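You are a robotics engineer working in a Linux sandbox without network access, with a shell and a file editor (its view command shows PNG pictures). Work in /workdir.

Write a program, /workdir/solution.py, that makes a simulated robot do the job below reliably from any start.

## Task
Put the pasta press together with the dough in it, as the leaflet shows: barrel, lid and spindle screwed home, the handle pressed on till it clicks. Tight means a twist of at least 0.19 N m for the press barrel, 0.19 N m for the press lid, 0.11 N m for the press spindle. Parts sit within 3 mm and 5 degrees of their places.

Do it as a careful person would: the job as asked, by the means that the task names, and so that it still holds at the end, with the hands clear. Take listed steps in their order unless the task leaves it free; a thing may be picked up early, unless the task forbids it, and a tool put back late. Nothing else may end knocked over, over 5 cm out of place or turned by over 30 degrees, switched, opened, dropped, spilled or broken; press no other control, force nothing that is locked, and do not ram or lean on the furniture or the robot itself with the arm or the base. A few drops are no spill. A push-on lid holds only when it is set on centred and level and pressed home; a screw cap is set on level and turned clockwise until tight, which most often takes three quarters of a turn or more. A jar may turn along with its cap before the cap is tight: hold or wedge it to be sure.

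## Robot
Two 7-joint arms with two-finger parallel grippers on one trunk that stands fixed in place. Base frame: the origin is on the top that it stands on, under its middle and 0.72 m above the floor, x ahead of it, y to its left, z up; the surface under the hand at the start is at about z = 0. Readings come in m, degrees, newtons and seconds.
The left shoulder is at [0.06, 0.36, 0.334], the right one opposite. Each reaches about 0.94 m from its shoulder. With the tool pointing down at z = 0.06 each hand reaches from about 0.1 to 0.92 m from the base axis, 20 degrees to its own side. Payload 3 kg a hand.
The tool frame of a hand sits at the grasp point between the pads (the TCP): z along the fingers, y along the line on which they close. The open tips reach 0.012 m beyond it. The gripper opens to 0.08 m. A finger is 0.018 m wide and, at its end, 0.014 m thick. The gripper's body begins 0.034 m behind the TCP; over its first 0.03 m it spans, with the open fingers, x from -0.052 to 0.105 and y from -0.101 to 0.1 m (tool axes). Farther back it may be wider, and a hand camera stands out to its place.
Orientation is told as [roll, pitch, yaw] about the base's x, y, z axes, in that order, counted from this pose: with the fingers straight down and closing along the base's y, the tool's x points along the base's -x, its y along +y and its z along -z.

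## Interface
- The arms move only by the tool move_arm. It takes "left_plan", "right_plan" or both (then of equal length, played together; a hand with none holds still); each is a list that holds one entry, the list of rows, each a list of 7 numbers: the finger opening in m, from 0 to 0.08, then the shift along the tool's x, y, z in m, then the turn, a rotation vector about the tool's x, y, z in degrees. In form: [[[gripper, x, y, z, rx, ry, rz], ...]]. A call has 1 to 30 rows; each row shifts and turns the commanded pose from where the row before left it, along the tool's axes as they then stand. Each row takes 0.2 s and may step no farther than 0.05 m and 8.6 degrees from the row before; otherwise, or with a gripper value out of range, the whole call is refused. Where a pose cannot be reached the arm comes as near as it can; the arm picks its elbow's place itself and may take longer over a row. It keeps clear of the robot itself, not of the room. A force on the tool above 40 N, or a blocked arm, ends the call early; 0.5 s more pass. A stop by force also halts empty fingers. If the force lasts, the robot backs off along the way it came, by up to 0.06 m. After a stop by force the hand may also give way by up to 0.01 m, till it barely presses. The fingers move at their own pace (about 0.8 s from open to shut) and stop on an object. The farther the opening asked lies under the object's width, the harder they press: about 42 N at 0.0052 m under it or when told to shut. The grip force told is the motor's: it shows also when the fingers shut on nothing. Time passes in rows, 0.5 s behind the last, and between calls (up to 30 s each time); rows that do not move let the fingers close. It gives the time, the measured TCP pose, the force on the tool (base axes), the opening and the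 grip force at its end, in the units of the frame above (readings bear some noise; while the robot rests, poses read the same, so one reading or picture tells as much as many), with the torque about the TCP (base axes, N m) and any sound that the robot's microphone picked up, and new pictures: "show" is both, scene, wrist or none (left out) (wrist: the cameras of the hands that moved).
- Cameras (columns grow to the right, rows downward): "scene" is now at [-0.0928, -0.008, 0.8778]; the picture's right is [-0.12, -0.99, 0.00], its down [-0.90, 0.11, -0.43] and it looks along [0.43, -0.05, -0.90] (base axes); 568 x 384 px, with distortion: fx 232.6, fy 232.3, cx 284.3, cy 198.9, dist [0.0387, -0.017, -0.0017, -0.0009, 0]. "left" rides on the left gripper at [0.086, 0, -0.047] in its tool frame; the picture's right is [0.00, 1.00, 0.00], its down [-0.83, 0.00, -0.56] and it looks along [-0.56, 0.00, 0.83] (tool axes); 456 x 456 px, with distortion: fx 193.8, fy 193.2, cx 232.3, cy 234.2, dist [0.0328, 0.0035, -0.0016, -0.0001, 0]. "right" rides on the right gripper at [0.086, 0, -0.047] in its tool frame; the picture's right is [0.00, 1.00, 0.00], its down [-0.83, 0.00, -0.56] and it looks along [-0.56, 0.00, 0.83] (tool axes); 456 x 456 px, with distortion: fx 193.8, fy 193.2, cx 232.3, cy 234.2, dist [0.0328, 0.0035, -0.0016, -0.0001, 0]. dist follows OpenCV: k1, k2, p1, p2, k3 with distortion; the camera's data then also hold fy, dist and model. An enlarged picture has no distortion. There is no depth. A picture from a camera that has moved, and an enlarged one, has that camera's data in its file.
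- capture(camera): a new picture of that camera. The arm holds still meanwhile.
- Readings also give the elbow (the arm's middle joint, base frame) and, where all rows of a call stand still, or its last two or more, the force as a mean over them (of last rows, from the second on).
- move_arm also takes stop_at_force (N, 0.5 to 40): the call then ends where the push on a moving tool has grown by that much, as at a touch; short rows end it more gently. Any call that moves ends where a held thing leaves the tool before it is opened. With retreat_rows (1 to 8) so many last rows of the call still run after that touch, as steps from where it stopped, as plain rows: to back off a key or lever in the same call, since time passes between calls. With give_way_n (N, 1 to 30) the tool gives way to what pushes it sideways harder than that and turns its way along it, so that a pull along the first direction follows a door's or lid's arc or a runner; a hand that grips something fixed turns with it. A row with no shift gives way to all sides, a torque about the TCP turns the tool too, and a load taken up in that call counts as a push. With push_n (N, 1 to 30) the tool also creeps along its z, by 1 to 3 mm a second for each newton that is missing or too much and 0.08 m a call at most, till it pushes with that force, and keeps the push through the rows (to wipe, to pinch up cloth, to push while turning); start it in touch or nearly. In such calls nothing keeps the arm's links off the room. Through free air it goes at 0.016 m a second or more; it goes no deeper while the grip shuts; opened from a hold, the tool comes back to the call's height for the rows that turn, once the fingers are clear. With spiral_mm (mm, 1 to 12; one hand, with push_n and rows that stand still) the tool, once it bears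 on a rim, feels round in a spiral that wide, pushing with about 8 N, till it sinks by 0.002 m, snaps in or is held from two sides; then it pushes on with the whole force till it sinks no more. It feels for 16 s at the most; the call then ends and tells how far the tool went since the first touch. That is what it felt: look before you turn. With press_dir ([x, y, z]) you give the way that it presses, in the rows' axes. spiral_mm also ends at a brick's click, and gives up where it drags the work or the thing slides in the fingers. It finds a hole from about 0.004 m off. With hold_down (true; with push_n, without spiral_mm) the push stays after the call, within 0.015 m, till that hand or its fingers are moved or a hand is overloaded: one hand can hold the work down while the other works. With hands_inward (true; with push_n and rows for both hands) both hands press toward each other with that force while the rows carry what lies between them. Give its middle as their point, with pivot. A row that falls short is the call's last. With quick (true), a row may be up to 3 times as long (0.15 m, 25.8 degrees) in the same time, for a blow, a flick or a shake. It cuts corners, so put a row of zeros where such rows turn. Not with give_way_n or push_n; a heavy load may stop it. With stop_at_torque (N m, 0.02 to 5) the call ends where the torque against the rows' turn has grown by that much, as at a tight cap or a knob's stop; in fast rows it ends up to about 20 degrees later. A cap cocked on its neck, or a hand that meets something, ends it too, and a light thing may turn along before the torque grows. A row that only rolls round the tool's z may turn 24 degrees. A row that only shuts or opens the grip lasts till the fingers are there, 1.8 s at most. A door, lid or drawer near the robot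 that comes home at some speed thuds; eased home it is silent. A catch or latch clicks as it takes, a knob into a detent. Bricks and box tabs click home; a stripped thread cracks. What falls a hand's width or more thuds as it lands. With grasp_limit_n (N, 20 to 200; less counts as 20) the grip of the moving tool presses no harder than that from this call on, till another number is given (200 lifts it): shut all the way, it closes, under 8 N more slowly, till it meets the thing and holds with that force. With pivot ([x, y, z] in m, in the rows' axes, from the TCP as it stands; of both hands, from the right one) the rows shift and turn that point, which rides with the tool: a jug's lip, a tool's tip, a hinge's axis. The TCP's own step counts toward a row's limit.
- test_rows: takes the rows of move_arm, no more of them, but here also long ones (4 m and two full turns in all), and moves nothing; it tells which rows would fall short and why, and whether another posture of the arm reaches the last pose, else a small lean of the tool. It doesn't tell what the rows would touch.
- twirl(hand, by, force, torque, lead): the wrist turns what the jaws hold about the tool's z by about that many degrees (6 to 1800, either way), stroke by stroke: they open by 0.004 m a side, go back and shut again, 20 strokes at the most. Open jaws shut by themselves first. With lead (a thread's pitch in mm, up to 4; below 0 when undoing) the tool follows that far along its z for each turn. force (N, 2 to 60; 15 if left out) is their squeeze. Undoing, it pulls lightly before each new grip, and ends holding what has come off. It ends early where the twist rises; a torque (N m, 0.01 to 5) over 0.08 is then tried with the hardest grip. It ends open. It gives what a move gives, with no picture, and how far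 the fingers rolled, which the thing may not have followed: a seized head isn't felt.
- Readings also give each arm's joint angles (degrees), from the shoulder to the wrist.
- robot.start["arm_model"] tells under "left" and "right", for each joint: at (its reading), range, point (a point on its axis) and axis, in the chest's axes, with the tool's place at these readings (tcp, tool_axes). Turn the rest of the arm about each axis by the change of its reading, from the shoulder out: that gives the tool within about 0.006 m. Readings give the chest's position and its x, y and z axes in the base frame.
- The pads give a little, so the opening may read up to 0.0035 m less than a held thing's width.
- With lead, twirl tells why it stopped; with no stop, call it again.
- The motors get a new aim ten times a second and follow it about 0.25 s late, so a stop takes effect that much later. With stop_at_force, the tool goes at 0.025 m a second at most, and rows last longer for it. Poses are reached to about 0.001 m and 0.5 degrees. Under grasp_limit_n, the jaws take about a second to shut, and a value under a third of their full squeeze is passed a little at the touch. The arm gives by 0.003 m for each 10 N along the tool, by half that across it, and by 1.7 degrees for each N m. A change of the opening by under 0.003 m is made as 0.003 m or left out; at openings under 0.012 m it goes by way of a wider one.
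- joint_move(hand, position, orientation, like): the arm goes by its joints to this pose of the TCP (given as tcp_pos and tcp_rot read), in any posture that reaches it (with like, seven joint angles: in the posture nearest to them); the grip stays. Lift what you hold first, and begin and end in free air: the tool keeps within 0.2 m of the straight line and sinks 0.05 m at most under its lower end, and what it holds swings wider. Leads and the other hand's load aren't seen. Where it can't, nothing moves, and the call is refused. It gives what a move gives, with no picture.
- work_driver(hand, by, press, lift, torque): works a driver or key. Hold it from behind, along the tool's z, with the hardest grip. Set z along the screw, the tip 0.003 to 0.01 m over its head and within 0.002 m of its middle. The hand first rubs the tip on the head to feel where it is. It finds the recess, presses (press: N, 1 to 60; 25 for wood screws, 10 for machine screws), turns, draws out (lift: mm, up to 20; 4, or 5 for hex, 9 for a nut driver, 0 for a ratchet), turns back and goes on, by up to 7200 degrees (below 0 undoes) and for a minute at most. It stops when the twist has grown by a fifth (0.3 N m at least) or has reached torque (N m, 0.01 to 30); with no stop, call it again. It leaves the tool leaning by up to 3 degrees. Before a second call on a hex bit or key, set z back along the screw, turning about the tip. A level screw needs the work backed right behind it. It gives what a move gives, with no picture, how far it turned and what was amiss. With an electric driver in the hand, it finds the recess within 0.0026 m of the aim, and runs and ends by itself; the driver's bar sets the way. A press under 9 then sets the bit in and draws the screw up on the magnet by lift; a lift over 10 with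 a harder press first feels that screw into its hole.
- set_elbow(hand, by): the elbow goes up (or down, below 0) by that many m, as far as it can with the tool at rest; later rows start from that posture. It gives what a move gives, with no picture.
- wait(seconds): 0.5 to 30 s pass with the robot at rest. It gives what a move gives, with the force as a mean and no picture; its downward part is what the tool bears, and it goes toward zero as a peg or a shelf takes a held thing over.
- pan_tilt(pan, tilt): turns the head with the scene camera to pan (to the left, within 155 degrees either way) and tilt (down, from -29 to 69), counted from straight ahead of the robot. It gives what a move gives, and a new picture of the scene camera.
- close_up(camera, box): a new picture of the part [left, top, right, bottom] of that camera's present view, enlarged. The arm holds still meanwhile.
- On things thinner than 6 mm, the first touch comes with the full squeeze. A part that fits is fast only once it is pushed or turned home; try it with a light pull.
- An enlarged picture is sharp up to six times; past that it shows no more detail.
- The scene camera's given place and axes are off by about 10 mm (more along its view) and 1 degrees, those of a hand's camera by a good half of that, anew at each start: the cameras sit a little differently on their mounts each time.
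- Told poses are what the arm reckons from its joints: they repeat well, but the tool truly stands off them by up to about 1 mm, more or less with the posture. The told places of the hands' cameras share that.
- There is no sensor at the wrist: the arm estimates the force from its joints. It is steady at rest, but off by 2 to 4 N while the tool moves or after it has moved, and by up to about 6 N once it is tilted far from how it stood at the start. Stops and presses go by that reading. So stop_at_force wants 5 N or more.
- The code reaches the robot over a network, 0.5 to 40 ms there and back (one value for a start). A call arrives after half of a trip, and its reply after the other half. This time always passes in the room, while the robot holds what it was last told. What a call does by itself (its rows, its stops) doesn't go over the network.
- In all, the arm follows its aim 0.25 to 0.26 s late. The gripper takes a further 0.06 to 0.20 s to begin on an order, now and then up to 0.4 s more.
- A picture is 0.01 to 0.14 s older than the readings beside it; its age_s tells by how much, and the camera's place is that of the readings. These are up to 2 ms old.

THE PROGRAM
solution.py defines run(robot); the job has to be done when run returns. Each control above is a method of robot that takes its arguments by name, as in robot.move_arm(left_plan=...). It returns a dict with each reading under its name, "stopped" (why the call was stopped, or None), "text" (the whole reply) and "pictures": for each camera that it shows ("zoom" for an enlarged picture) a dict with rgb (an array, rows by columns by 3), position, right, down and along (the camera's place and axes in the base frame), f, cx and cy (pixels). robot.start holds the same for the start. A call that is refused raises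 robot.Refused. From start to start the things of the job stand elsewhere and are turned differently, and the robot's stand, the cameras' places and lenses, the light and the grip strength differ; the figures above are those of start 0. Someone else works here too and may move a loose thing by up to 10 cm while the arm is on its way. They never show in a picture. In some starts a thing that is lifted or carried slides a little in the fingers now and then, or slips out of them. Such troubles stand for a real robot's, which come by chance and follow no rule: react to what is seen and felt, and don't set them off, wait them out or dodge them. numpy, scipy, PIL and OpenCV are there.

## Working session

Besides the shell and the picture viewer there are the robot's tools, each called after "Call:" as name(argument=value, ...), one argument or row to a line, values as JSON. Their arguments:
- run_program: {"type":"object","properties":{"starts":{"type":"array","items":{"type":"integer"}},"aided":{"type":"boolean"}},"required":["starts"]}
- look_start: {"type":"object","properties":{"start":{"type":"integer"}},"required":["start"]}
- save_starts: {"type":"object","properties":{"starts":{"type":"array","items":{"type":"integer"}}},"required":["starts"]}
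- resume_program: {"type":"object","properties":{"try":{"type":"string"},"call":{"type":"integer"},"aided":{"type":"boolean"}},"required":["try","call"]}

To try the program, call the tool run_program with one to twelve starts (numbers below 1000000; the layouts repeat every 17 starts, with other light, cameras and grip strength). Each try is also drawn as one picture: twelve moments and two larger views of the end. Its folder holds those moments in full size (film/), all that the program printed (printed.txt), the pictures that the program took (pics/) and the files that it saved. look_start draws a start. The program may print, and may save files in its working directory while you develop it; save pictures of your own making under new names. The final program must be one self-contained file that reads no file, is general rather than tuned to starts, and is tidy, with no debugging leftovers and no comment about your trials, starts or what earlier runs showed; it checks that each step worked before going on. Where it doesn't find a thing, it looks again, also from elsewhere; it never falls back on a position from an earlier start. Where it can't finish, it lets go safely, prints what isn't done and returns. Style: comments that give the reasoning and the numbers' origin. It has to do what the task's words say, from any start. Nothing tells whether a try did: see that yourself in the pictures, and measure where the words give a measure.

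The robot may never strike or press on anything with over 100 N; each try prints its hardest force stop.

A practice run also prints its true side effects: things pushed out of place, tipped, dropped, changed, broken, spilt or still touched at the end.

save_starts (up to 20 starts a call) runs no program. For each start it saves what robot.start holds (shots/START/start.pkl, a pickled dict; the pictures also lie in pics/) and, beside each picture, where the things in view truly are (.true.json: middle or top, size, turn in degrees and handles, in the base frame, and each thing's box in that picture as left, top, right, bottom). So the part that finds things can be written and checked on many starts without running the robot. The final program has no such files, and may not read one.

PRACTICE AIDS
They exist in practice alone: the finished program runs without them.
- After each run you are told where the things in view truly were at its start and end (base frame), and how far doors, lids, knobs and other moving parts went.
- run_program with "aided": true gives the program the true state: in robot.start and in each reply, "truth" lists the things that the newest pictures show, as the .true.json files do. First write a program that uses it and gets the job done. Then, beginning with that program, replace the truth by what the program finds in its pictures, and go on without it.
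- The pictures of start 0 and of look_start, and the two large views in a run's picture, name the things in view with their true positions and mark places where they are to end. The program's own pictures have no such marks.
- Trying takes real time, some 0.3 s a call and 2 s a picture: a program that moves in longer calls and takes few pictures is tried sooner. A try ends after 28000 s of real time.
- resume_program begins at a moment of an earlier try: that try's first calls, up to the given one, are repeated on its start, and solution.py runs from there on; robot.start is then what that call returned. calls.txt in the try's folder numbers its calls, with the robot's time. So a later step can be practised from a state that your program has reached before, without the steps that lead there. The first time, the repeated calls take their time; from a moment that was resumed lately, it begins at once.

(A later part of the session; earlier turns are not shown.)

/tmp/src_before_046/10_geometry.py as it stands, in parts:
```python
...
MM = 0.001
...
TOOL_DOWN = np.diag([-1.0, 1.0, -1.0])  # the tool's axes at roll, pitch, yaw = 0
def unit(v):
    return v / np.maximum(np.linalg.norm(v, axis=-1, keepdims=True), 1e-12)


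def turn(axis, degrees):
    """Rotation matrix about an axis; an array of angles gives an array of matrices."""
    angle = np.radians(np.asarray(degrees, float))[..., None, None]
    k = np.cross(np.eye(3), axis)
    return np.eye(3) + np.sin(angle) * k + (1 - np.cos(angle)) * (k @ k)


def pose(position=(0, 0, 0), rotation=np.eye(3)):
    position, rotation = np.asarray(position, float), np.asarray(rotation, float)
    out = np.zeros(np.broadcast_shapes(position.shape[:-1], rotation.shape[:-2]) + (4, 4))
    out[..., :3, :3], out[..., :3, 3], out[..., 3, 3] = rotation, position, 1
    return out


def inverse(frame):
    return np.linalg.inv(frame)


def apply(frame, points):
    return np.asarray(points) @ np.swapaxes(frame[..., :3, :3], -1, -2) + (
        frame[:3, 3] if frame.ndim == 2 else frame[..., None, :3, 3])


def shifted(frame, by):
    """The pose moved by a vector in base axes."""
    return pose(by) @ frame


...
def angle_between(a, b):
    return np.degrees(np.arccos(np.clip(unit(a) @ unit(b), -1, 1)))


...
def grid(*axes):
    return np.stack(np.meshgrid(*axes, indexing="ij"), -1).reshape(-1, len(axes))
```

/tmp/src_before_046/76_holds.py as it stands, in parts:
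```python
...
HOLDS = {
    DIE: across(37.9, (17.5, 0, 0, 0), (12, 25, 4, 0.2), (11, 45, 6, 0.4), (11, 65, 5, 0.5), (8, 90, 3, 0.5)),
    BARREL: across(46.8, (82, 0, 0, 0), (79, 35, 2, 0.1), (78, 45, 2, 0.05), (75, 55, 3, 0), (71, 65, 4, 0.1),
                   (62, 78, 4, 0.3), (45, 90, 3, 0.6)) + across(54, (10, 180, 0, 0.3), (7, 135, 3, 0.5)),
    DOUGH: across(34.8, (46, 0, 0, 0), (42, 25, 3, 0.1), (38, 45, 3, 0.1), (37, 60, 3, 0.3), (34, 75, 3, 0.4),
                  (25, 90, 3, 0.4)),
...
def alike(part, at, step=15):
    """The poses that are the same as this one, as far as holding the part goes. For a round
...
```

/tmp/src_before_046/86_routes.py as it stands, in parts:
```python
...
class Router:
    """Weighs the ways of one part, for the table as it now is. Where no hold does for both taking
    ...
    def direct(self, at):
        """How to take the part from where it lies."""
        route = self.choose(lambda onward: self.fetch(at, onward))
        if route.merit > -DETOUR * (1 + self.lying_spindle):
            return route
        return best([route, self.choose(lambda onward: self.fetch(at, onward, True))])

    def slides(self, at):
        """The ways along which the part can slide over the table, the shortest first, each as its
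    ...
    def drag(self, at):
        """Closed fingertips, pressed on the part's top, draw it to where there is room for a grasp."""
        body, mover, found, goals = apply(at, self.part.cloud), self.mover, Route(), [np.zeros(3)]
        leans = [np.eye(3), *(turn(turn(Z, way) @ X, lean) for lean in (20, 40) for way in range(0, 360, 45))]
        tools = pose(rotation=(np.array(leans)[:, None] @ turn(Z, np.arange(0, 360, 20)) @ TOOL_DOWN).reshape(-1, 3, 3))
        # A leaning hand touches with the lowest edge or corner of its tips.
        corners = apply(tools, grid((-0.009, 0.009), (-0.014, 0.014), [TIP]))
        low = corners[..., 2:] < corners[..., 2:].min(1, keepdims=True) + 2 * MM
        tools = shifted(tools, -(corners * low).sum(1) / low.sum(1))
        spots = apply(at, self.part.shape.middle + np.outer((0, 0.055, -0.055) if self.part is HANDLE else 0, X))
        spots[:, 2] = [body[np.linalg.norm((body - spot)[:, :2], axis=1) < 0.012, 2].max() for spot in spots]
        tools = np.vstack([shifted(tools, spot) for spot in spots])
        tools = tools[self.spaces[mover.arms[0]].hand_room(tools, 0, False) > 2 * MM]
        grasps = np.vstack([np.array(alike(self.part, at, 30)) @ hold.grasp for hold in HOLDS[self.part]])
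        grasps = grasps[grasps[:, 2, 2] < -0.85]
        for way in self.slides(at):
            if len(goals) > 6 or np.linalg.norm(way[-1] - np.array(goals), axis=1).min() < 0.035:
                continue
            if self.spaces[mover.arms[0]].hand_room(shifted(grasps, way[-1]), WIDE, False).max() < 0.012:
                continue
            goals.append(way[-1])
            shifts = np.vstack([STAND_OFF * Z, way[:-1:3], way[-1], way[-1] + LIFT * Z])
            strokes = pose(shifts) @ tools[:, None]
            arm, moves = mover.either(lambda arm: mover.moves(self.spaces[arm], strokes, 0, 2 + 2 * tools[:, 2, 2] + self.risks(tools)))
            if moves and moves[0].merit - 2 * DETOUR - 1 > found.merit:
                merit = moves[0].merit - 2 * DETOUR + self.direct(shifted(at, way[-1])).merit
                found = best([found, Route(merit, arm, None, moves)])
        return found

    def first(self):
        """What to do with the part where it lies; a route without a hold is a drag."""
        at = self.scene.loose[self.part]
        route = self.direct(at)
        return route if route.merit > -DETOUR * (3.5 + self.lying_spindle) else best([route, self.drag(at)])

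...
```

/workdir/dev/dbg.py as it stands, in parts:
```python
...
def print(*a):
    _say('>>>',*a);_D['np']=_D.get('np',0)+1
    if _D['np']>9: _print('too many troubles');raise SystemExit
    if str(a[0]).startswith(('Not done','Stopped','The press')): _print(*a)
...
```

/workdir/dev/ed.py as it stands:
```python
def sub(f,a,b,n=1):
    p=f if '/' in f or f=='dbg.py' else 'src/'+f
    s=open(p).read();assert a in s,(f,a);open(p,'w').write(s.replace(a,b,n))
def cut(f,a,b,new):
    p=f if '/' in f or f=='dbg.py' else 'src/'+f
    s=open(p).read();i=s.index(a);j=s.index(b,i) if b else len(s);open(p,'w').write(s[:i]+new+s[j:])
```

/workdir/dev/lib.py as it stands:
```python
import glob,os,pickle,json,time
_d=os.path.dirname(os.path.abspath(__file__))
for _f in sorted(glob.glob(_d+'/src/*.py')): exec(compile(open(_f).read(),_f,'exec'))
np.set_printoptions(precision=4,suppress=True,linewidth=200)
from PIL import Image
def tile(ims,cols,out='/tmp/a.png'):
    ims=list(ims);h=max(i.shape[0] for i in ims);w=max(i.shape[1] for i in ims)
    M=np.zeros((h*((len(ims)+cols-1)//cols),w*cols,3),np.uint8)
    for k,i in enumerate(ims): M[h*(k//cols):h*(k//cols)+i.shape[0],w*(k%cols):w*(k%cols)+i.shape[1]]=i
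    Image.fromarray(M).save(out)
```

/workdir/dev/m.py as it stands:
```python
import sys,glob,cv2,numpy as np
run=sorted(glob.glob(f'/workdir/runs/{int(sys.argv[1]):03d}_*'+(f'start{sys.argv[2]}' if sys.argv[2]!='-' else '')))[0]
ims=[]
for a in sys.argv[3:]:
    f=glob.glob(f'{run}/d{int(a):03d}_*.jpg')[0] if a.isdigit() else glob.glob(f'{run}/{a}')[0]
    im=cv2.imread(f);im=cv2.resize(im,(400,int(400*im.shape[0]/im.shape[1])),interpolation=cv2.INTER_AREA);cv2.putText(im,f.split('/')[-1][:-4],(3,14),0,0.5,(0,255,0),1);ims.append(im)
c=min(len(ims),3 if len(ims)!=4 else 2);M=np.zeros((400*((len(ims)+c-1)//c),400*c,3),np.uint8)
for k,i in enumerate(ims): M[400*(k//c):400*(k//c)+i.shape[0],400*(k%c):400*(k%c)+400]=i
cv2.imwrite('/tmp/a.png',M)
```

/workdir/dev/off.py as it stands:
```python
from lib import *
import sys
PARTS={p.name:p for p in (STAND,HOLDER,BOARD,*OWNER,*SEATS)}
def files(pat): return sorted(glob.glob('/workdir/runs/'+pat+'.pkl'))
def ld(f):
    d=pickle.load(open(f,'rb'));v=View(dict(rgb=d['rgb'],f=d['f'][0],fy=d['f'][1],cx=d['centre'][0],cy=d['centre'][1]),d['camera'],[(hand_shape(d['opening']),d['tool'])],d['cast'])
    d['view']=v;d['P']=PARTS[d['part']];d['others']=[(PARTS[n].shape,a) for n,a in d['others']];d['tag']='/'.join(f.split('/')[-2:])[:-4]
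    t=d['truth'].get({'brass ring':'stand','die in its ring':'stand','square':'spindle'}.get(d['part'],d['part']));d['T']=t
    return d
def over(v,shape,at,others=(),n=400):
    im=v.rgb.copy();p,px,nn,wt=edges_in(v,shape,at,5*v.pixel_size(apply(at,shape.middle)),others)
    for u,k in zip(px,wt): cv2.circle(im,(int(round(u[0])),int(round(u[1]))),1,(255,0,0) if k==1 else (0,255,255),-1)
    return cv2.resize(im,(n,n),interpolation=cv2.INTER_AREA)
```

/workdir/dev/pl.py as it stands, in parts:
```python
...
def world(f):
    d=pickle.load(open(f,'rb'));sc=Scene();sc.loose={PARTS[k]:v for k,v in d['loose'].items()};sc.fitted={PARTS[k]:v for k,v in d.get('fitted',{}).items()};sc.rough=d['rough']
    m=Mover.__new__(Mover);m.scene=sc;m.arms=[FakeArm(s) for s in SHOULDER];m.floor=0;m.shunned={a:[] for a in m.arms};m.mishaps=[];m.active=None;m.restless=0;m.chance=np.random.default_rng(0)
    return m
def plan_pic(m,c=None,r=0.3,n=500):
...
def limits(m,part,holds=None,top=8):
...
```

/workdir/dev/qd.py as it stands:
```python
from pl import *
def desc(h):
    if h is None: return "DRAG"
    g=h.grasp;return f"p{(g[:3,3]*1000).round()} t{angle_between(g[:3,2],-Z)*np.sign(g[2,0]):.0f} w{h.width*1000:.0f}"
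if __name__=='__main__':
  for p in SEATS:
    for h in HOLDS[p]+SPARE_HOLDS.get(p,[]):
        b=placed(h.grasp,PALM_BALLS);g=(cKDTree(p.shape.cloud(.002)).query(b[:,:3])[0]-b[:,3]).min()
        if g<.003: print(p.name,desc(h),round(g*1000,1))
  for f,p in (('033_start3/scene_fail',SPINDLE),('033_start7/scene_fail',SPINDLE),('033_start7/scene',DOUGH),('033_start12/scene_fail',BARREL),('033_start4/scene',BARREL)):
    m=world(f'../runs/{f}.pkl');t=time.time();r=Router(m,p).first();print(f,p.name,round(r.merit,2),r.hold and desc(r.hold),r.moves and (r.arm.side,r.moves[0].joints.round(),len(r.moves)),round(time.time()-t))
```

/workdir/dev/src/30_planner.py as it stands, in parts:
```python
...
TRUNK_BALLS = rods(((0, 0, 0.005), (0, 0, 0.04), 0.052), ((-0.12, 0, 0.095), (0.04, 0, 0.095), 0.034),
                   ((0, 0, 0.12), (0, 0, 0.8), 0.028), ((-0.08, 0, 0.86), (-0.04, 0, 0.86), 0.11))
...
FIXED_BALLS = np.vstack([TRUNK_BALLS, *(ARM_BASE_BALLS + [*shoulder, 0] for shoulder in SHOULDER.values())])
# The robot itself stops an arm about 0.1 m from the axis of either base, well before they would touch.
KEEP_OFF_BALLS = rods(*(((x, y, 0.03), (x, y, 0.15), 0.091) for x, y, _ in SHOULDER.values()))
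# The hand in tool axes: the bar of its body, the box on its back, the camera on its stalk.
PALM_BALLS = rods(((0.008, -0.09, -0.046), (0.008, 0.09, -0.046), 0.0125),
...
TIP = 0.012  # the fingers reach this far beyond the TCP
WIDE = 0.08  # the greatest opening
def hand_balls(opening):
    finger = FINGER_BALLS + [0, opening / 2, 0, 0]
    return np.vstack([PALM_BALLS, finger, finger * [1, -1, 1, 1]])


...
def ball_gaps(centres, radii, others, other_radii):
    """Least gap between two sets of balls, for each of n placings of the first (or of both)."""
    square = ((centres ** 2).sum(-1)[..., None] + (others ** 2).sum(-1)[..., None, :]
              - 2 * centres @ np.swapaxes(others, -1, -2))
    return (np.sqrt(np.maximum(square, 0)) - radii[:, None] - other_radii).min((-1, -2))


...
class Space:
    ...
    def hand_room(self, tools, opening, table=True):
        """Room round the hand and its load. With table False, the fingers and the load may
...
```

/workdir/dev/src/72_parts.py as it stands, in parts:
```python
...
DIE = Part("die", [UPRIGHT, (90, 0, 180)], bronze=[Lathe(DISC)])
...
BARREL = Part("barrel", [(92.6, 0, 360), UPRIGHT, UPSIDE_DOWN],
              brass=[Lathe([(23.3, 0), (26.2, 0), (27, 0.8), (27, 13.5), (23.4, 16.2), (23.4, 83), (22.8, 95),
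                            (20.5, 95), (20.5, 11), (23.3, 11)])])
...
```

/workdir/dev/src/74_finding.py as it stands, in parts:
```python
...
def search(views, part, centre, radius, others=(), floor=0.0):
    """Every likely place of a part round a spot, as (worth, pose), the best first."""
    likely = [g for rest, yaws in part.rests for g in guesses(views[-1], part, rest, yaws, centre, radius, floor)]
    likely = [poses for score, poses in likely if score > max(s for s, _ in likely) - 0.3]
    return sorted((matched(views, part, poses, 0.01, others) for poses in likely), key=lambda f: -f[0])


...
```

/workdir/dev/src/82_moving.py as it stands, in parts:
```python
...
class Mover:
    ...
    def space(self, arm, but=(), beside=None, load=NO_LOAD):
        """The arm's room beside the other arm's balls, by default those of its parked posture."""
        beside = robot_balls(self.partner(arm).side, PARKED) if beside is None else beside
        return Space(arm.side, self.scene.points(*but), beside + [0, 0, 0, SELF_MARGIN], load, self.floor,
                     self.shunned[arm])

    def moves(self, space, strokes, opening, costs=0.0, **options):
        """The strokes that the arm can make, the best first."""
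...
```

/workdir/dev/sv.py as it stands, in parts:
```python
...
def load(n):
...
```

```bash
cd /workdir/dev; cat > q.py <<'E'
from qd import *
m=world('../runs/046_start3412/scene.pkl');m.scene.loose.pop(DIE);m.scene.fitted[DIE]=.1021
at=m.scene.loose[BARREL];print(at)
tile([plan_pic(m,np.array([.12,.2]),.25,600)],1)
limits(m,BARREL,top=14)
E
timeout 500 ./py q.py
```

```text
[[ 0.0388  0.464  -0.885   0.1083]
 [ 0.0207 -0.8859 -0.4635  0.2404]
 [-0.999  -0.0004 -0.044   0.0274]
 [ 0.      0.      0.      1.    ]]
right tilt -62 h86 roll -12 hand 2 things/table/post/bases/other/self/fore [ 40  92  23 100  20 183 128] q [ -42  -57  134  100 -156  -19   67]
right tilt 62 h86 roll 12 hand 2 things/table/post/bases/other/self/fore [ 40  92  23 100  20 183 128] q [ -42  -57  134  100 -156  -19 -113]
right tilt -65 h73 roll -12 hand 4 things/table/post/bases/other/self/fore [ 40  96   9  97  76 148 143] q [ -34  -52  141  124   69    2 -152]
right tilt 65 h73 roll 12 hand 4 things/table/post/bases/other/self/fore [ 40  96   9  97  76 148 142] q [-34 -52 141 124  69   2  28]
right tilt -55 h77 roll -12 hand -0 things/table/post/bases/other/self/fore [ 40  83  42 100  36 184 126] q [ -35  -64  128   99 -158  -19   76]
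right tilt 55 h77 roll 12 hand -0 things/table/post/bases/other/self/fore [ 40  83  42  97  68 185 108] q [139  60 -38  99 160 -19 -65]
right tilt 80 h85 roll 12 hand 5 things/table/post/bases/other/self/fore [ 40 108   7  91  64 150 132] q [ -9 -87 108 124 106  58  16]
right tilt -80 h85 roll -12 hand 5 things/table/post/bases/other/self/fore [ 40 108   7  91  64 150 149] q [  -9  -87  108  124  106   58 -164]
left tilt -35 h81 roll -0 hand -3 things/table/post/bases/other/self/fore [ 40  50  40  89  89  71 128] q [114  22   6 161 -35  57   4]
right tilt -35 h81 roll -0 hand -3 things/table/post/bases/other/self/fore [ 40  50 -24  89 105 157 112] q [-29 -54 132 122 -54  25 -38]
```

View /tmp/a.png

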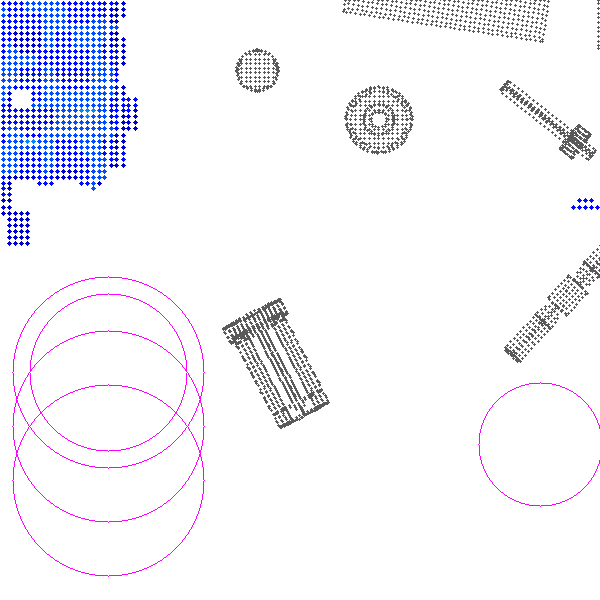

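```bash
cd /workdir/dev; cat > q.py <<'E'
from off import *
for f in files('046_start3412/d01[3-6]*'):
    d=pickle.load(open(f,'rb'));hb=hand_balls(d['opening']);C=apply(d['tool'],hb[:,:3]);C[:,1]=np.abs(C[:,1])
    g=(np.linalg.norm(C-np.c_[np.full(len(C),.06),np.full(len(C),.36),np.clip(C[:,2],0,.15)],axis=1)-hb[:,3]-.1)
    gp=ball_gaps(C,hb[:,3],TRUNK_BALLS[:,:3],TRUNK_BALLS[:,3])
    print(f[-25:],d['tool'][:3,3],d['tool'][:3,2],d['tool'][:3,1],round(g.min()*1000),hb[g.argmin()],round(gp*1000))
E
timeout 500 ./py q.py; python3 m.py 46 3412 13 14 'film/*06*' 'film/*05*'; ls ../runs/046_start3412/film
```

```text
12/d013_locate_barrel.pkl [0.0347 0.1994 0.0871] [ 0.0023  0.4539 -0.8911] [ 0.4428 -0.7994 -0.4061] 10 [ 0.008  -0.09   -0.046   0.0125] 44
12/d014_locate_barrel.pkl [0.0378 0.2011 0.0622] [ 0.0102  0.4538 -0.8911] [ 0.4287 -0.807  -0.4061] 5 [ 0.008  -0.09   -0.046   0.0125] 36
12/d015_locate_barrel.pkl [0.0369 0.2007 0.0877] [ 0.0087  0.4566 -0.8896] [ 0.4288 -0.8054 -0.4092] 7 [ 0.008  -0.09   -0.046   0.0125] 44
12/d016_locate_barrel.pkl [0.0377 0.2007 0.0626] [ 0.008   0.458  -0.8889] [ 0.4288 -0.8046 -0.4107] 6 [ 0.008  -0.09   -0.046   0.0125] 35
00_0s.png
01_17s.png
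02_59s.png
03_93s.png
04_111s.png
05_141s.png
06_167s.png
07_290s.png
08_354s.png
09_463s.png
10_606s.png
11_698s.png
```

```bash
cd /workdir/dev; cat > q.py <<'E'
from qd import *
import re
out,q,ql=pickle.load(open('../runs/043_start12/tests.pkl','rb'))
hb=hand_balls(.0628)
def cap(C,x,top): return np.linalg.norm(C-np.stack([np.clip(C[...,0],x,.06),0*C[...,0]+.36,np.clip(C[...,2],0,top)],-1),axis=-1)-hb[:,3]-.1
for g,t,P,text in out:
    m=re.search(r'row (\d+): ([^;]*); short by ([\d.]+) m and ([\d.]+)',text)
    C=apply(P,hb[:,:3]);G=[cap(C,.06,.15),cap(C,-.03,.15),cap(C,-.03,.1),cap(C,-.03,.07)]
    s=f"h{g[2,3]*1000:.0f} t{angle_between(g[:3,2],-Z):.0f} roll {np.degrees(np.arcsin(t[2,1])):.0f}"
    if m:
        k=int(m.group(1));i=G[1][k].argmin();print(s,m.group(2)[-14:],m.group(3),[(x[k-1:k+1].min(1)*1000).round().astype(int).tolist() for x in G],C[k,i].round(3),'post',round(1000*ball_gaps(C[k],hb[:,3],TRUNK_BALLS[:,:3],TRUNK_BALLS[:,3])))
    else: print(s,'OK',[round(x.min()*1000) for x in G])
E
timeout 500 ./py q.py | head -60
```

```text
h47 t60 roll -36 e robot's body 0.018 [[42, 55], [40, 50], [48, 55], [55, 60]] [0.015 0.201 0.183] post -11
h47 t60 roll -30 e robot's body 0.018 [[33, 46], [30, 37], [42, 48], [50, 54]] [0.009 0.214 0.182] post 1
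h47 t60 roll -24 e robot's body 0.016 [[24, 36], [19, 24], [37, 41], [45, 47]] [0.002 0.226 0.178] post 16
h47 t60 roll -18 e robot's body 0.003 [[15, 27], [8, 11], [29, 29], [39, 41]] [-0.004  0.239  0.174] post 25
h47 t60 roll -12 e robot's body 0.016 [[2, -6], [-15, -20], [-8, -18], [5, -7]] [0.006 0.268 0.121] post 40
h46 t80 roll -36 e robot's body 0.017 [[1, -7], [0, -8], [6, -6], [13, 3]] [0.048 0.256 0.119] post 64
h46 t80 roll -30 e robot's body 0.018 [[-1, -8], [-2, -9], [7, -5], [18, 7]] [0.044 0.257 0.13 ] post 56
h46 t80 roll -24 e robot's body 0.018 [[-3, -10], [-5, -12], [9, -4], [22, 11]] [0.04  0.26  0.141] post 56
h46 t80 roll -18 e robot's body 0.011 [[-6, -13], [-10, -17], [10, -3], [25, 14]] [0.034 0.264 0.152] post 65
h46 t80 roll -12 e robot's body 0.018 [[-17, -22], [-22, -27], [-3, -16], [16, 2]] [0.029 0.275 0.146] post 76
h44 t100 roll -36 e robot's body 0.012 [[4, -4], [4, -4], [19, 6], [26, 17]] [0.073 0.253 0.148] post 93
h44 t100 roll -30 e robot's body 0.004 [[0, -9], [0, -9], [21, 7], [30, 20]] [0.073 0.258 0.161] post 97
h44 t100 roll -24 e robot's body 0.013 [[-14, -21], [-14, -21], [8, -5], [23, 13]] [0.067 0.269 0.157] post 102
h44 t100 roll -18 e robot's body 0.003 [[-19, -27], [-19, -27], [9, -5], [26, 16]] [0.066 0.277 0.168] post 106
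h44 t100 roll -12  the other arm 0.009 [[-25, -33], [-25, -33], [5, -4], [23, 18]] [0.063 0.287 0.18 ] post 115
h65 t60 roll -36 e robot's body 0.016 [[40, 53], [39, 48], [48, 55], [56, 62]] [0.019 0.204 0.189] post -7
h65 t60 roll -30 e robot's body 0.016 [[33, 45], [30, 38], [44, 50], [52, 57]] [0.013 0.215 0.188] post 5
h65 t60 roll -24 e robot's body 0.011 [[25, 36], [22, 26], [40, 44], [48, 51]] [0.008 0.226 0.185] post 18
h65 t60 roll -18 e robot's body 0.003 [[17, 28], [12, 15], [35, 35], [44, 46]] [0.003 0.236 0.181] post 22
h65 t60 roll -12 e robot's body 0.01 [[20, 34], [4, 6], [24, 23], [40, 39]] [-0.026  0.242  0.167] post 18
h64 t80 roll -36 OK [4, 0, 2, 10]
h64 t80 roll -30 e robot's body 0.007 [[4, -3], [-1, -8], [3, -7], [14, 0]] [0.028 0.256 0.114] post 48
h64 t80 roll -24 e robot's body 0.01 [[2, -4], [-4, -10], [4, -7], [17, 3]] [0.024 0.258 0.124] post 43
h64 t80 roll -18 e robot's body 0.014 [[0, -5], [-8, -14], [4, -8], [20, 6]] [0.019 0.261 0.135] post 49
h64 t80 roll -12 e robot's body 0.014 [[-3, -8], [-14, -19], [3, -9], [22, 7]] [0.013 0.267 0.145] post 64
h62 t100 roll -36 e robot's body 0.012 [[3, -3], [3, -3], [13, 2], [25, 14]] [0.052 0.251 0.132] post 77
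h62 t100 roll -30 e robot's body 0.017 [[-1, -7], [-2, -7], [13, 2], [28, 16]] [0.052 0.255 0.144] post 77
h62 t100 roll -24 e robot's body 0.01 [[-7, -13], [-7, -13], [14, 1], [30, 19]] [0.051 0.261 0.156] post 85
h62 t100 roll -18 e robot's body 0.018 [[-19, -23], [-19, -24], [1, -11], [21, 7]] [0.046 0.272 0.15 ] post 88
h62 t100 roll -12 e robot's body 0.009 [[-25, -30], [-26, -32], [1, -12], [24, 9]] [0.044 0.28  0.161] post 95
h87 t60 roll -36 e robot's body 0.014 [[41, 53], [39, 48], [50, 57], [58, 65]] [0.019 0.205 0.193] post -4
h87 t60 roll -30 e robot's body 0.014 [[34, 46], [32, 39], [47, 53], [55, 60]] [0.015 0.214 0.192] post 7
h87 t60 roll -24 e robot's body 0.01 [[27, 38], [24, 30], [43, 48], [51, 56]] [0.01  0.224 0.19 ] post 14
h87 t60 roll -18 e robot's body 0.018 [[31, 44], [20, 24], [40, 42], [51, 54]] [-0.017  0.227  0.179] post 4
h87 t60 roll -12 e robot's body 0.005 [[24, 38], [10, 13], [31, 31], [46, 47]] [-0.023  0.237  0.174] post 11
h86 t80 roll -36 OK [15, 10, 12, 19]
h86 t80 roll -30 OK [13, 2, 3, 9]
h86 t80 roll -24 e robot's body 0.007 [[13, 7], [0, -6], [2, -6], [12, 0]] [0.004 0.254 0.107] post 32
h86 t80 roll -18 e robot's body 0.007 [[12, 7], [-3, -9], [2, -7], [14, 1]] [-0.     0.256  0.117] post 33
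h86 t80 roll -12 e robot's body 0.018 [[7, 3], [-13, -17], [-9, -16], [2, -9]] [-0.004  0.264  0.109] post 42
h84 t100 roll -36 OK [6, 1, 2, 10]
h84 t100 roll -30 e robot's body 0.005 [[2, -1], [-2, -8], [1, -7], [12, 0]] [0.023 0.255 0.111] post 60
h84 t100 roll -24 e robot's body 0.013 [[1, -2], [-3, -7], [10, 0], [26, 13]] [0.028 0.255 0.138] post 62
h84 t100 roll -18 e robot's body 0.013 [[-5, -8], [-10, -14], [9, -2], [28, 14]] [0.027 0.261 0.149] post 70
h84 t100 roll -12 e robot's body 0.006 [[-11, -15], [-17, -22], [8, -4], [29, 15]] [0.024 0.27  0.16 ] post 77
```

```bash
cd /workdir/dev; cat > /tmp/p3.py <<'E'
from ed import *
cut('30_planner.py','# The robot itself stops an arm','# The hand in tool axes','''# The robot stops a hand 0.1 m from the middle plane of an arm's base, well before they would touch
# (found with test_rows); with the margins that are added below, these balls come to that.
KEEP_OFF_BALLS = grid((-0.03, 0, 0.03, 0.06), (-0.36, 0.36), (0.04, 0.075, 0.11), [0.096])
''')
E
PYTHONPATH=. python3 /tmp/p3.py; cat > q.py <<'E'
from off import *
K=KEEP_OFF_BALLS
D=[d for d in pickle.load(open('/tmp/stops.pkl','rb')) if d[1]!='post' and 'body' in d[3] and d[4][0][0]<.045 and d[4][1][0]>.03]
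hb=hand_balls(.06);g=ball_gaps(np.array([apply(d[2],hb[:,:3]) for d in D]),hb[:,3],K[:,:3],K[:,3]);print(np.percentile(g*1000-6,[0,10,25,50,75,90,100]).round())
out=[]
for f in files('03[5-9]*/d*_hand_*')+files('04*/d*_hand_*')+files('03[5-9]*/d*_locate_*')+files('04*/d*_locate_*'):
    d=pickle.load(open(f,'rb'));hb=hand_balls(d['opening']);C=apply(d['tool'],hb[:,:3])
    g=ball_gaps(C,hb[:,3],K[:,:3],K[:,3])-.006
    if g<.03: out.append((round(g*1000),f[14:-4]))
print(sorted(out)[:36])
from qd import *
m=world('../runs/046_start3412/scene.pkl');m.scene.loose.pop(DIE);m.scene.fitted[DIE]=.1021
R=Router(m,BARREL);at=m.scene.loose[BARREL]
for fn in (R.direct,R.drag):
    t=time.time();r=fn(at);print(round(r.merit,2),r.moves and (desc(r.hold),r.arm.side,r.moves[0].joints.round(),r.moves[0].stroke[-1][:3,3],round(r.moves[0].merit,2)),time.time()-t)
E
timeout 560 ./py q.py
```

```text
[-12.  -5.  -2.   1.   3.   6.  16.]
[(-14, '036_start12/d023_locate_barrel'), (-6, '046_start3412/d014_locate_barrel'), (-5, '036_start12/d015_locate_barrel'), (-5, '036_start12/d016_locate_barrel'), (-5, '036_start12/d017_locate_barrel'), (-5, '036_start12/d019_locate_barrel'), (-5, '036_start12/d020_locate_barrel'), (-5, '036_start12/d022_locate_barrel'), (-5, '041_start1712/d014_locate_barrel'), (-5, '041_start1712/d016_locate_barrel'), (-5, '046_start3412/d016_locate_barrel'), (-4, '036_start12/d018_locate_barrel'), (-4, '036_start12/d021_locate_barrel'), (-4, '036_start12/d024_locate_barrel'), (-4, '041_start1712/d012_locate_barrel'), (-3, '036_start6/d001_locate_die'), (-2, '036_start0/d054_locate_lid'), (-2, '036_start0/d057_locate_lid'), (-2, '036_start6/d003_hand_die'), (-1, '036_start0/d052_locate_lid'), (0, '036_start6/d002_locate_die'), (1, '036_start0/d053_locate_lid'), (3, '036_start0/d056_locate_lid'),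 (3, '041_start1715/d036_hand_piston'), (4, '036_start6/d019_locate_barrel'), (4, '041_start1708/d044_locate_lid'), (4, '041_start1708/d045_hand_lid'), (4, '041_start1712/d015_locate_barrel'), (5, '036_start0/d061_locate_lid'), (5, '041_start1700/d087_locate_handle'), (5, '041_start1700/d088_hand_handle'), (5, '041_start1712/d013_locate_barrel'), (5, '046_start3406/d001_locate_die'), (5, '046_start3412/d015_locate_barrel'), (6, '036_start6/d020_locate_barrel'), (6, '036_start6/d025_locate_barrel')]
-inf () 15.286776304244995
-inf () 0.203383207321167
```

```bash
cd /workdir/dev; cat > q.py <<'E'
from qd import *
m=world('../runs/046_start3412/scene.pkl');m.scene.loose.pop(DIE);m.scene.fitted[DIE]=.1021
R=Router(m,BARREL);at=m.scene.loose[BARREL];sp=R.spaces[m.arms[0]]
W=R.slides(at);grasps = np.vstack([np.array(alike(BARREL, at, 30)) @ hold.grasp for hold in HOLDS[BARREL]]);grasps = grasps[grasps[:, 2, 2] < -0.85]
for w in W: print(w[-1].round(3),round(1000*sp.hand_room(shifted(grasps, w[-1]), WIDE, False).max()),end='; ')
body=apply(at,BARREL.cloud)
leans = [np.eye(3), *(turn(turn(Z, way) @ X, lean) for lean in (20, 40) for way in range(0, 360, 45))]
tools = pose(rotation=(np.array(leans)[:, None] @ turn(Z, np.arange(0, 360, 20)) @ TOOL_DOWN).reshape(-1, 3, 3))
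corners = apply(tools, grid((-0.009, 0.009), (-0.014, 0.014), [TIP]))
low = corners[..., 2:] < corners[..., 2:].min(1, keepdims=True) + 2 * MM
tools = shifted(tools, -(corners * low).sum(1) / low.sum(1))
spot=apply(at,BARREL.shape.middle);spot[2]=.05;T=shifted(tools,spot);h=sp.hand_room(T,0,False);print((h>.002).sum(),h.max())
for d in (.05,.1,.15): 
    s=d*unit(-at[:3,2]*[1,1,0]);print(d,(np.minimum(h,sp.hand_room(shifted(T,s),0,False))>.002).sum())
E
timeout 560 ./py q.py
```

```text
[-0.009 -0.005  0.   ] -14; [0.009 0.005 0.   ] -25; [0.018 0.009 0.   ] -28; [0.027 0.014 0.   ] -33; [0.035 0.019 0.   ] -38; [0.044 0.023 0.   ] -42; [0.053 0.028 0.   ] -46; [0.062 0.032 0.   ] -52; [0.071 0.037 0.   ] -56; [0.08  0.042 0.   ] -55; [0.089 0.046 0.   ] -51; [0.097 0.051 0.   ] -45; [0.106 0.056 0.   ] -39; [0.115 0.06  0.   ] -31; [0.124 0.065 0.   ] -24; [0.133 0.07  0.   ] -15; [0.142 0.074 0.   ] -7; 31 0.029446649465066203
0.05 11
0.1 11
0.15 12
```

```bash
cd /workdir/dev; cat > q.py <<'E'
from qd import *
m=world('../runs/046_start3412/scene.pkl');m.scene.loose.pop(DIE);m.scene.fitted[DIE]=.1021
R=Router(m,BARREL);at=m.scene.loose[BARREL];sp=R.spaces[m.arms[0]]
side=unit(np.cross(Z,at[:3,2]));print(side)
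for s in ([.142,.074,0],[.124,.065,0],.016*side,.032*side,.048*side):
    t=time.time();r=R.direct(shifted(at,s));print(np.round(s,3),round(r.merit,2),r.moves and (desc(r.hold),r.arm.side,r.moves[0].joints.round(),np.degrees(np.arcsin(r.moves[0].stroke[2][2,1])).round(),round(r.moves[0].merit,2)),round(time.time()-t))
E
timeout 560 ./py q.py
```

```text
[ 0.4639 -0.8859  0.    ]
[0.142 0.074 0.   ] -4.21 ('p[ 2.  0. 30.] t80 w47', 'right', array([ 59.,  34.,  15., 122.,   1.,  -1.,  43.]), np.float64(24.0), np.float64(-2.97)) 25
[0.124 0.065 0.   ] -5.2 ('p[4. 0. 8.] t80 w54', 'right', array([ 59.,  34.,  16., 122.,   1.,  -0.,  43.]), np.float64(24.0), np.float64(-2.79)) 3
[ 0.007 -0.014  0.   ] -inf () 4
[ 0.015 -0.028  0.   ] -3.4 ('p[ 4.  0. 63.] t78 w47', 'right', array([  84.,   27.,   -4.,  123., -121.,   -5., -182.]), np.float64(24.0), np.float64(-2.99)) 1
[ 0.022 -0.043  0.   ] -3.12 ('p[ 4.  0. 63.] t78 w47', 'right', array([  75.,   25.,    4.,  126., -122.,   -2., -185.]), np.float64(24.0), np.float64(-2.7)) 7
```

```bash
cd /workdir/dev; cat > /tmp/p1.py <<'E'
from ed import *
cut('86_routes.py','        for way in self.slides(at):','            goals.append','''        ways = self.slides(at)
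        for way in ways:  # a few goals with plenty of room are weighed, and the farthest in any case
            if len(goals) > 6 or np.linalg.norm(way[-1] - np.array(goals), axis=1).min() < 0.035:
                continue
            if way is not ways[-1] and space.hand_room(shifted(grasps, way[-1]), WIDE, False).max() < 0.012:
                continue
''')
sub('86_routes.py','''        tools = tools[self.spaces[mover.arms[0]].hand_room(tools, 0, False) > 2 * MM]
''','''        space = self.spaces[mover.arms[0]]
        tools = tools[space.hand_room(tools, 0, False) > 2 * MM]
''')
E
PYTHONPATH=. python3 /tmp/p1.py; cat > q.py <<'E'
from qd import *
for f in ('046_start3412','041_start1712'):
    m=world(f'../runs/{f}/scene.pkl');m.scene.loose.pop(DIE);m.scene.fitted[DIE]=.1021
    R=Router(m,BARREL);at=m.scene.loose[BARREL];t=time.time();r=R.first();print(round(r.merit,2),desc(r.hold),r.arm and r.arm.side,round(time.time()-t))
    for mv in r.moves[:5]: print(round(mv.merit,2),mv.joints.round(),mv.stroke[1][:3,2],mv.stroke[-2][:3,3],(R.spaces[r.arm].hand_room(mv.stroke,0,False)*1000).round())
E
timeout 560 ./py q.py
```

```text
-10.0 DRAG right 29
-1.74 [ 27.  37.  62. 135.  32.   2. -56.] [-0.4545  0.4545 -0.766 ] [0.2005 0.291  0.0682] [31. 19. 13. 14. 14. 21. 24. 25. 39.]
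-1.81 [ 25.  38.  63. 136.  29.   1. -74.] [-0.4545  0.4545 -0.766 ] [0.1987 0.2859 0.0663] [35. 25. 17. 15. 19. 25. 30. 27. 40.]
-2.27 [  37.   32.   44.  124. -130.   11.   97.] [ 0.      0.6428 -0.766 ] [0.2201 0.2935 0.0656] [31. 29. 21. 19. 22. 14. 11. 12. 14.]
-2.28 [  40.   30.   41.  123. -131.    9.   79.] [ 0.      0.6428 -0.766 ] [0.2155 0.2962 0.0679] [27. 25. 16. 12. 13. 21. 30. 28. 31.]
-2.85 [  43.   29.   39.  123. -131.    9.   61.] [ 0.      0.6428 -0.766 ] [0.2099 0.2975 0.069 ] [25. 19. 13.  9.  7. 12. 23. 18. 38.]
-9.3 DRAG right 35
-1.54 [ 27.  37.  62. 136.  37.   2. -80.] [-0.4545  0.4545 -0.766 ] [0.2111 0.2904 0.0662] [35. 26. 18. 17. 21. 28. 29. 17. 40.]
-1.6 [ 26.  37.  62. 135.  32.   3. -56.] [-0.4545  0.4545 -0.766 ] [0.2129 0.2956 0.0682] [31. 19. 15. 15. 16. 24. 25. 30. 40.]
-2.06 [  37.   32.   44.  124. -131.   10.   97.] [ 0.      0.6428 -0.766 ] [0.2325 0.2981 0.0655] [32. 30. 22. 21. 23. 15. 13. 16. 18.]
-2.1 [  40.   30.   41.  123. -131.    9.   79.] [ 0.      0.6428 -0.766 ] [0.2279 0.3008 0.0678] [28. 25. 17. 13. 15. 24. 32. 18. 34.]
-2.59 [  43.   29.   39.  123. -131.    8.   61.] [ 0.      0.6428 -0.766 ] [0.2223 0.3021 0.0689] [25. 21. 14. 10.  8. 14. 24. 12. 40.]
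```

```bash
cd /workdir/dev; echo 3406; W=200 ./seg 46 3406 60 400 45; echo; W=200 ./seg 46 3406 1100 1160 25
```

```text
3406
[147] die [ 0.1944 -0.3627 0.008 ] tilt 0 
[147] stand [ 0.4056 -0.5039 0.055 ] tilt 0 
[147] holder [ 0.3586 -0.6303 0.018 ] tilt 0 
[147] barrel [ 0.1898 -0.2787 0.0253] tilt 92 
[147] dough [ 0.4043 -0.3787 0.0174] tilt 90 
[147] piston [ 0.2656 -0.5906 0.0131] tilt 0 
[147] handle [ 0.186 -0.4872 0.0091] tilt 0 
[147] lid [ 0.2792 -0.6689 0.0171] tilt 0 
[147] spindle [ 0.1675 -0.6253 0.0103] tilt 84 
[147] board [ 0.3626 -0.3071 0.005 ] tilt 0 
[147] FIRST die merit -inf
[147] >>> die: no hand can take it
[191] die [ 0.1952 -0.3625 0.008 ] tilt 0 
[191] FIRST die merit -12.48 left DRAG q [ 42. 71. 50. 64. -9. 71. -65.] seat None 
[230] d001_locate_die w 0.78 at [ 0.1961 -0.3619 0.0005] tilt 0.1 yaw -0 
[241] {saf: 6} z 0.0357 F [1.6, 1.1, 2.5] Tz 0.11 w 0.0 grip 33.7  touch
[243] {saf: 6} z 0.0358 F [2.0, 1.6, 1.7] Tz 0.06 w 0.0 grip 34.0  touch
[250] FIRST die merit -5.27 left hold p[ 1.7 0. 15.6] tilt 25.0 w38 q [ 40. 75. 54. 60. -33. 78. 67.] seat None 
[264] d002_locate_die w 0.44 at [ 0.2605 -0.3321 -0.0038] tilt 6.9 yaw 1 
[266] d003_locate_die w 0.51 at [ 0.2574 -0.3318 0.0004] tilt 0.3 yaw 1 
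[274] grip die asked 0.0 open 0.0373 N 43.8
[275] d004_hand_die w 0.67 at [ 0.2574 -0.3316 0.0406] tilt 0.1 yaw -15 hold p[ 1.5 0.2 15.3] tilt 24.9 w38 open 0.0373 grip 43.9
[275] NEXT die merit -3.96 left hold p[ 1.5 0.2 15.3] tilt 24.9 w38 q [33. 67. 20. 54. 5. 68. 70.] seat 0.0 [ 0.55 -0.22] 
[281] d005_hand_die w 0.74 at [ 0.5601 -0.2145 0.0516] tilt 0.2 yaw 30 hold p[ 1.6 0.2 15.4] tilt 24.9 w38 open 0.037 grip 43.1
[288] {saf: 6} z 0.0159 F [1.2, 0.4, 2.9] Tz -0.03 w 0.037 grip 43.0  touch
[290] {saf: 6} z 0.0158 F [1.2, 0.7, 2.6] Tz -0.04 w 0.037 grip 42.8  touch
[290] lowered [0.5 0. 0.4] F [1.2 0.7 2.6]
[293] FIRST die merit -1.74 right hold p[ 0. 0. 17.5] tilt 0.0 w38 q [ 16. 19. 0. 135. -0. 26. -29.] seat None 
[307] d006_locate_die w 0.78 at [ 0.5505 -0.2198 -0.0002] tilt 0.1 yaw 30 
[312] d007_locate_die w -0.08 at [ 0.5576 -0.2137 -0. ] tilt 0.0 yaw 30 
[312] >>> die: the die is not where it was
[323] die [ 0.617 -0.1831 0.008 ] tilt 0 
[323] FIRST die merit -1.78 right hold p[ 0. 0. 17.5] tilt 0.0 w38 q [ 20. 28. -3. 120. 2. 32. 16.] seat None 
[331] d008_locate_die w 0.70 at [ 0.6189 -0.185 -0.0002] tilt 0.1 yaw 0 
[337] d009_locate_die w 0.77 at [ 0.6187 -0.1851 0.0002] tilt 0.1 yaw 0 
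[343] grip die asked 0.0 open 0.037 N 43.0
[344] {} z 0.0486 F [0.9, -0.1, -2.3] Tz 0.0 w 0.0145 grip 0.0  the held thing left the tool
[344] >>> die: the die has slipped out of the fingers
[355] die [ 0.6166 -0.1856 0.008 ] tilt 0 
[355] FIRST die merit -1.85 right hold p[ 0. 0. 17.5] tilt 0.0 w38 q [ 20. 28. -3. 120. 2. 32. 1.] seat None 
[362] d010_locate_die w 0.66 at [ 0.6186 -0.1853 -0.0004] tilt 0.1 yaw -0 
[366] d011_locate_die w 0.77 at [ 0.6189 -0.185 -0.0002] tilt 0.0 yaw -0 
[370] grip die asked 0.0 open 0.037 N 43.5
[372] d012_hand_die w 0.73 at [ 0.6182 -0.1848 0.0396] tilt 0.2 yaw 15 hold p[ 0.2 0. 17.3] tilt -0.2 w38 open 0.037 grip 43.7
[372] NEXT die merit -1.60 right hold p[ 0.2 0. 17.3] tilt -0.2 w38 q [ 51. -59. -79. 154. -66. 67. -14.] seat 0.11 [ 0.4056 -0.5039] 

[1104] REFUSED joint_move [ 33. 8. -25. 124. -64. 9. 87.] it found no way there; nothing moved
[1112] d084_hand_handle w 0.57 at [0.1494 0.1389 0.0517] tilt 1.3 yaw 16 hold p[54.4 -0.1 16.4] tilt 2.6 w17 open 0.0165 grip 44.0
[1120] {saf: 6} z 0.015 F [-0.2, -1.3, 1.9] Tz 0.14 w 0.0165 grip 43.7  touch
[1120] lowered [-0.4 0.3 -1.4] F [ 0. -1. 3.1]
[1128] d085_hole_handle w 0.73 at [ 0.15 0.1397 -0.0006] tilt 3.2 yaw 15 
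[1128] hole sign [ 0. -0.1 1. ] 0.08
[1128] hole sign [ 0.3 -1. -0.1] 0.19
[1136] d086_hole_handle w 0.74 at [0.1503 0.1396 0.0188] tilt 179.1 yaw 15 
[1136] hole sign [-0.3 1. 0. ] 0.25
[1136] hole sign [ 0. -0. 1.] 0.1
[1136] FIRST handle merit -1.44 right hold p[ 0. 0. 14.] tilt 0.0 w22 q [ 13. 46. 64. 130. -63. 46. -74.] seat None 
[1142] d087_locate_handle w 0.73 at [ 0.1504 0.1396 -0.0006] tilt 0.3 yaw 15 
[1146] d088_locate_handle w 0.73 at [ 0.1503 0.1392 -0.0005] tilt 1.5 yaw 15 
[1150] grip handle asked 0.0 open 0.0221 N 44.1
[1152] {} z 0.0529 F [-1.3, 0.0, 0.7] Tz 0.1 w 0.0 grip 30.1  the held thing left the tool
[1152] >>> handle: the handle has slipped out of the fingers
```

```bash
cd /workdir/dev; echo 3401; W=170 ./seg 46 3401 318 365 16; echo 3407; W=170 ./seg 46 3407 408 450 16; echo 3409; grep -n "40 N\|above" ../runs/046_start3409/log.txt | cut -c1-300
```

```text
3401
[320] d026_hand_dough w 0.77 at [0.4132 0.0139 0.2199] tilt 0.3 yaw 51 hold p[ 0.6 -0. 46.3] tilt -0.4 w35 open 0.0318 grip 0.8
[320] d027_aim_barrel w 0.49 at [0.413 0.0141 0.1 ] tilt 0.0 yaw 6 
[323] d028_hand_dough w 0.76 at [0.4124 0.0149 0.1999] tilt 0.2 yaw 50 hold p[ 0.6 -0. 46.3] tilt -0.4 w35 open 0.0318 grip 1.0
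[323] d029_aim_barrel w 0.55 at [0.4125 0.0142 0.0997] tilt 0.0 yaw 6 
[328] lowered [ 0.1 0.2 -0.9] F [ 0.7 -1. 0.1]
[337] d030_in_press_dough w 0.62 at [0.4144 0.0191 0.1137] tilt 2.0 yaw 6 
[337] >>> dough: it does not sit in its place
[339] d031_in_press_dough w 0.60 at [0.4136 0.0186 0.1131] tilt 1.3 yaw 6 
3407
[409] d032_hand_dough w 0.70 at [ 0.3482 -0.0147 0.199 ] tilt 1.1 yaw -135 hold p[-8.2 -0.1 39. ] tilt -59.5 w35 open 0.0326 grip 1.1
[412] d033_hand_dough w 0.73 at [ 0.3486 -0.0133 0.1994] tilt 0.6 yaw -135 hold p[-8.1 -0.1 39.1] tilt -60.0 w35 open 0.0326 grip 1.1
[416] lowered [ 1.6 0.3 -0.7] F [ 0.4 -0.3 1.5]
[427] d034_in_press_dough w 0.53 at [ 0.3504 -0.017 0.1168] tilt 1.0 yaw 90 
[427] >>> dough: it does not sit in its place
[431] d035_in_press_dough w 0.49 at [ 0.3497 -0.0158 0.1192] tilt 1.6 yaw 90 
[431] d036_in_press_dough w 0.49 at [ 0.3497 -0.0157 0.1191] tilt 1.9 yaw 90 
[431] FIRST piston merit -0.90 right hold p[-1.9 0. 28.1] tilt -25.0 w16 q [ 19. 25. 41. 150. -24. -6. -26.] seat None 
[440] d037_locate_piston w 0.82 at [ 0.2089 0.1293 -0.0008] tilt 0.4 yaw 0 
[447] d038_locate_piston w 0.80 at [ 0.2088 0.1298 -0.0008] tilt 0.4 yaw 0 
3409
169:[1114 c268]     move_arm {'stop_at_force': 20} z 0.0346 F [-3.6, 2.0, 4.6] Tz 0.12 w 0.0 grip 0.6 stops so far: 1, the hardest at 40 N | stopped in row 2 (left hand): the force on the tool passed its limit at 40 N (the readings are from after the stop); the commanded pose is now the measured one
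188:[1175 c274]     move_arm {'stop_at_force': 6} z 0.2928 F [-0.9, 0.3, 0.5] Tz -0.06 w 0.0218 grip 37.8 stops so far: 1, the hardest at 40 N | stopped in row 10 (right hand): touch; 's line, as far along as the tool got
189:[1176 c274]     move_arm {'stop_at_force': 6} z 0.2929 F [-0.5, 1.0, 0.9] Tz -0.11 w 0.0218 grip 38.0 stops so far: 1, the hardest at 40 N | stopped in row 3 (right hand): touch; 's line, as far along as the tool got
191:[1178 c274]     move_arm {'stop_at_force': 10} z 0.293 F [-0.5, 1.0, 0.3] Tz -0.09 w 0.0218 grip 38.1 stops so far: 1, the hardest at 40 N | stopped in row 6 (right hand): touch; 's line, as far along as the tool got
192:[1181 c274]     move_arm {'stop_at_force': 16} z 0.2919 F [-2.2, -0.6, -1.5] Tz -0.02 w 0.0218 grip 37.8 heard: snap | stops so far: 1, the hardest at 40 N | stopped in row 9 (right hand): touch; 's line, as far along as the tool got
```

```bash
cd /workdir/dev; cat > q.py <<'E'
from off import *
for run in sorted(glob.glob('../runs/03[6-9]*')+glob.glob('../runs/040*')):
    F=sorted(glob.glob(run+'/d*.pkl'));H=[f for f in F if 'hand_dough' in f];P=[f for f in F if 'in_press_dough' in f]
    if not H or not P: continue
    h=pickle.load(open(H[-1],'rb'));L=[h]+[pickle.load(open(f,'rb')) for f in (P[-1],F[-1])]
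    if 'dough' not in L[1]['truth']: continue
    x=unit(h['tool'][:3,1]*[1,1,0]);B=np.array([np.cross(x,Z),x,Z])
    s=f"{run[8:]} tilt {angle_between((inverse(h['at'])@h['tool'])[:3,2],-Z):.0f}"
    for d in L:
        T=d['truth'];o=B@(np.array(T['dough']['centre'])-T['barrel']['centre'])*1000;s+=f" | {o[:2].round(1)} {np.hypot(*o[:2]):.1f} t{T['dough']['tilt']}"
    print(s)
print(L[-1]['truth']['dough'],L[-1]['truth']['barrel'])
E
timeout 560 ./py q.py
```

```text
036_start0 tilt 0 | [-0.9 -0.4] 1.0 t1 | [1.8 0.9] 2.0 t0 | [1.8 0.9] 2.0 t0
036_start1 tilt 24 | [-1.6  1.2] 2.0 t1 | [1.2 1.6] 2.0 t0 | [1.2 1.6] 2.0 t0
036_start10 tilt 25 | [-1.1  0.8] 1.4 t0 | [ 1.3 -1.8] 2.2 t0 | [ 1.1 -0.8] 1.4 t0
036_start11 tilt 0 | [-1.   0.3] 1.0 t0 | [ 1.  -0.3] 1.0 t0 | [ 1.  -0.3] 1.0 t0
036_start13 tilt 0 | [-1.4 -0.4] 1.4 t0 | [1.4 0.4] 1.4 t0 | [1.4 0.4] 1.4 t0
036_start3 tilt 0 | [-0.3  0.9] 1.0 t0 | [ 0.6 -1.9] 2.0 t0 | [ 0.6 -1.9] 2.0 t0
036_start7 tilt 84 | [-1.4 -0.4] 1.4 t178 | [1.  1.7] 2.0 t180 | [1.  1.7] 2.0 t180
036_start8 tilt 25 | [-1.  0.] 1.0 t1 | [0. 3.] 3.0 t0 | [0. 2.] 2.0 t0
036_start9 tilt 73 | [0. 0.] 0.0 t179 | [-2.   0.2] 2.0 t180 | [-3.   0.4] 3.0 t180
039_start10 tilt 24 | [-1.3  0.5] 1.4 t1 | [-2.4 -2.1] 3.2 t0 | [-2.4 -2.1] 3.2 t0
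039_start13 tilt 1 | [-1.8 -1.3] 2.2 t1 | [1.  1.7] 2.0 t0 | [1.  1.7] 2.0 t0
039_start14 tilt 25 | [0. 0.] 0.0 t0 | [1.2 2.9] 3.2 t0 | [1.2 2.9] 3.2 t0
039_start15 tilt 0 | [-1.4 -0.1] 1.4 t1 | [ 0.9 -2. ] 2.2 t0 | [ 0.9 -2. ] 2.2 t0
039_start16 tilt 25 | [0. 0.] 0.0 t0 | [ 0.  -2.8] 2.8 t0 | [ 0.  -1.4] 1.4 t0
039_start2 tilt 1 | [-0.9 -0.3] 1.0 t1 | [1.  3.5] 3.6 t0 | [1.  3.5] 3.6 t0
039_start3 tilt 1 | [-0.9 -0.3] 1.0 t1 | [ 2.2 -0.3] 2.2 t0 | [ 2.2 -0.3] 2.2 t0
039_start4 tilt 0 | [-0.5  0.9] 1.0 t0 | [2.2 0.1] 2.2 t0 | [2.2 0.1] 2.2 t0
039_start5 tilt 0 | [-0.7 -1.3] 1.4 t0 | [0.7 1.3] 1.4 t0 | [0.7 1.3] 1.4 t0
039_start6 tilt 74 | [-0.8 -0.6] 1.0 t180 | [1. 2.] 2.2 t180 | [1. 2.] 2.2 t180
039_start9 tilt 74 | [-1.   0.1] 1.0 t180 | [-1.9  1.3] 2.2 t180 | [-0.9  1.1] 1.4 t180
{'name': 'pasta dough', 'centre': [0.356, -0.123, 0.143], 'size': [0.035, 0.035, 0.05], 'yaw': 131.0, 'tilt': 180, 'foot_top_z': [0.118, 0.168]} {'name': 'press barrel', 'centre': [0.355, -0.122, 0.148], 'size': [0.054, 0.054, 0.095], 'yaw': -135.0, 'tilt': 0, 'foot_top_z': [0.1, 0.195]}
```

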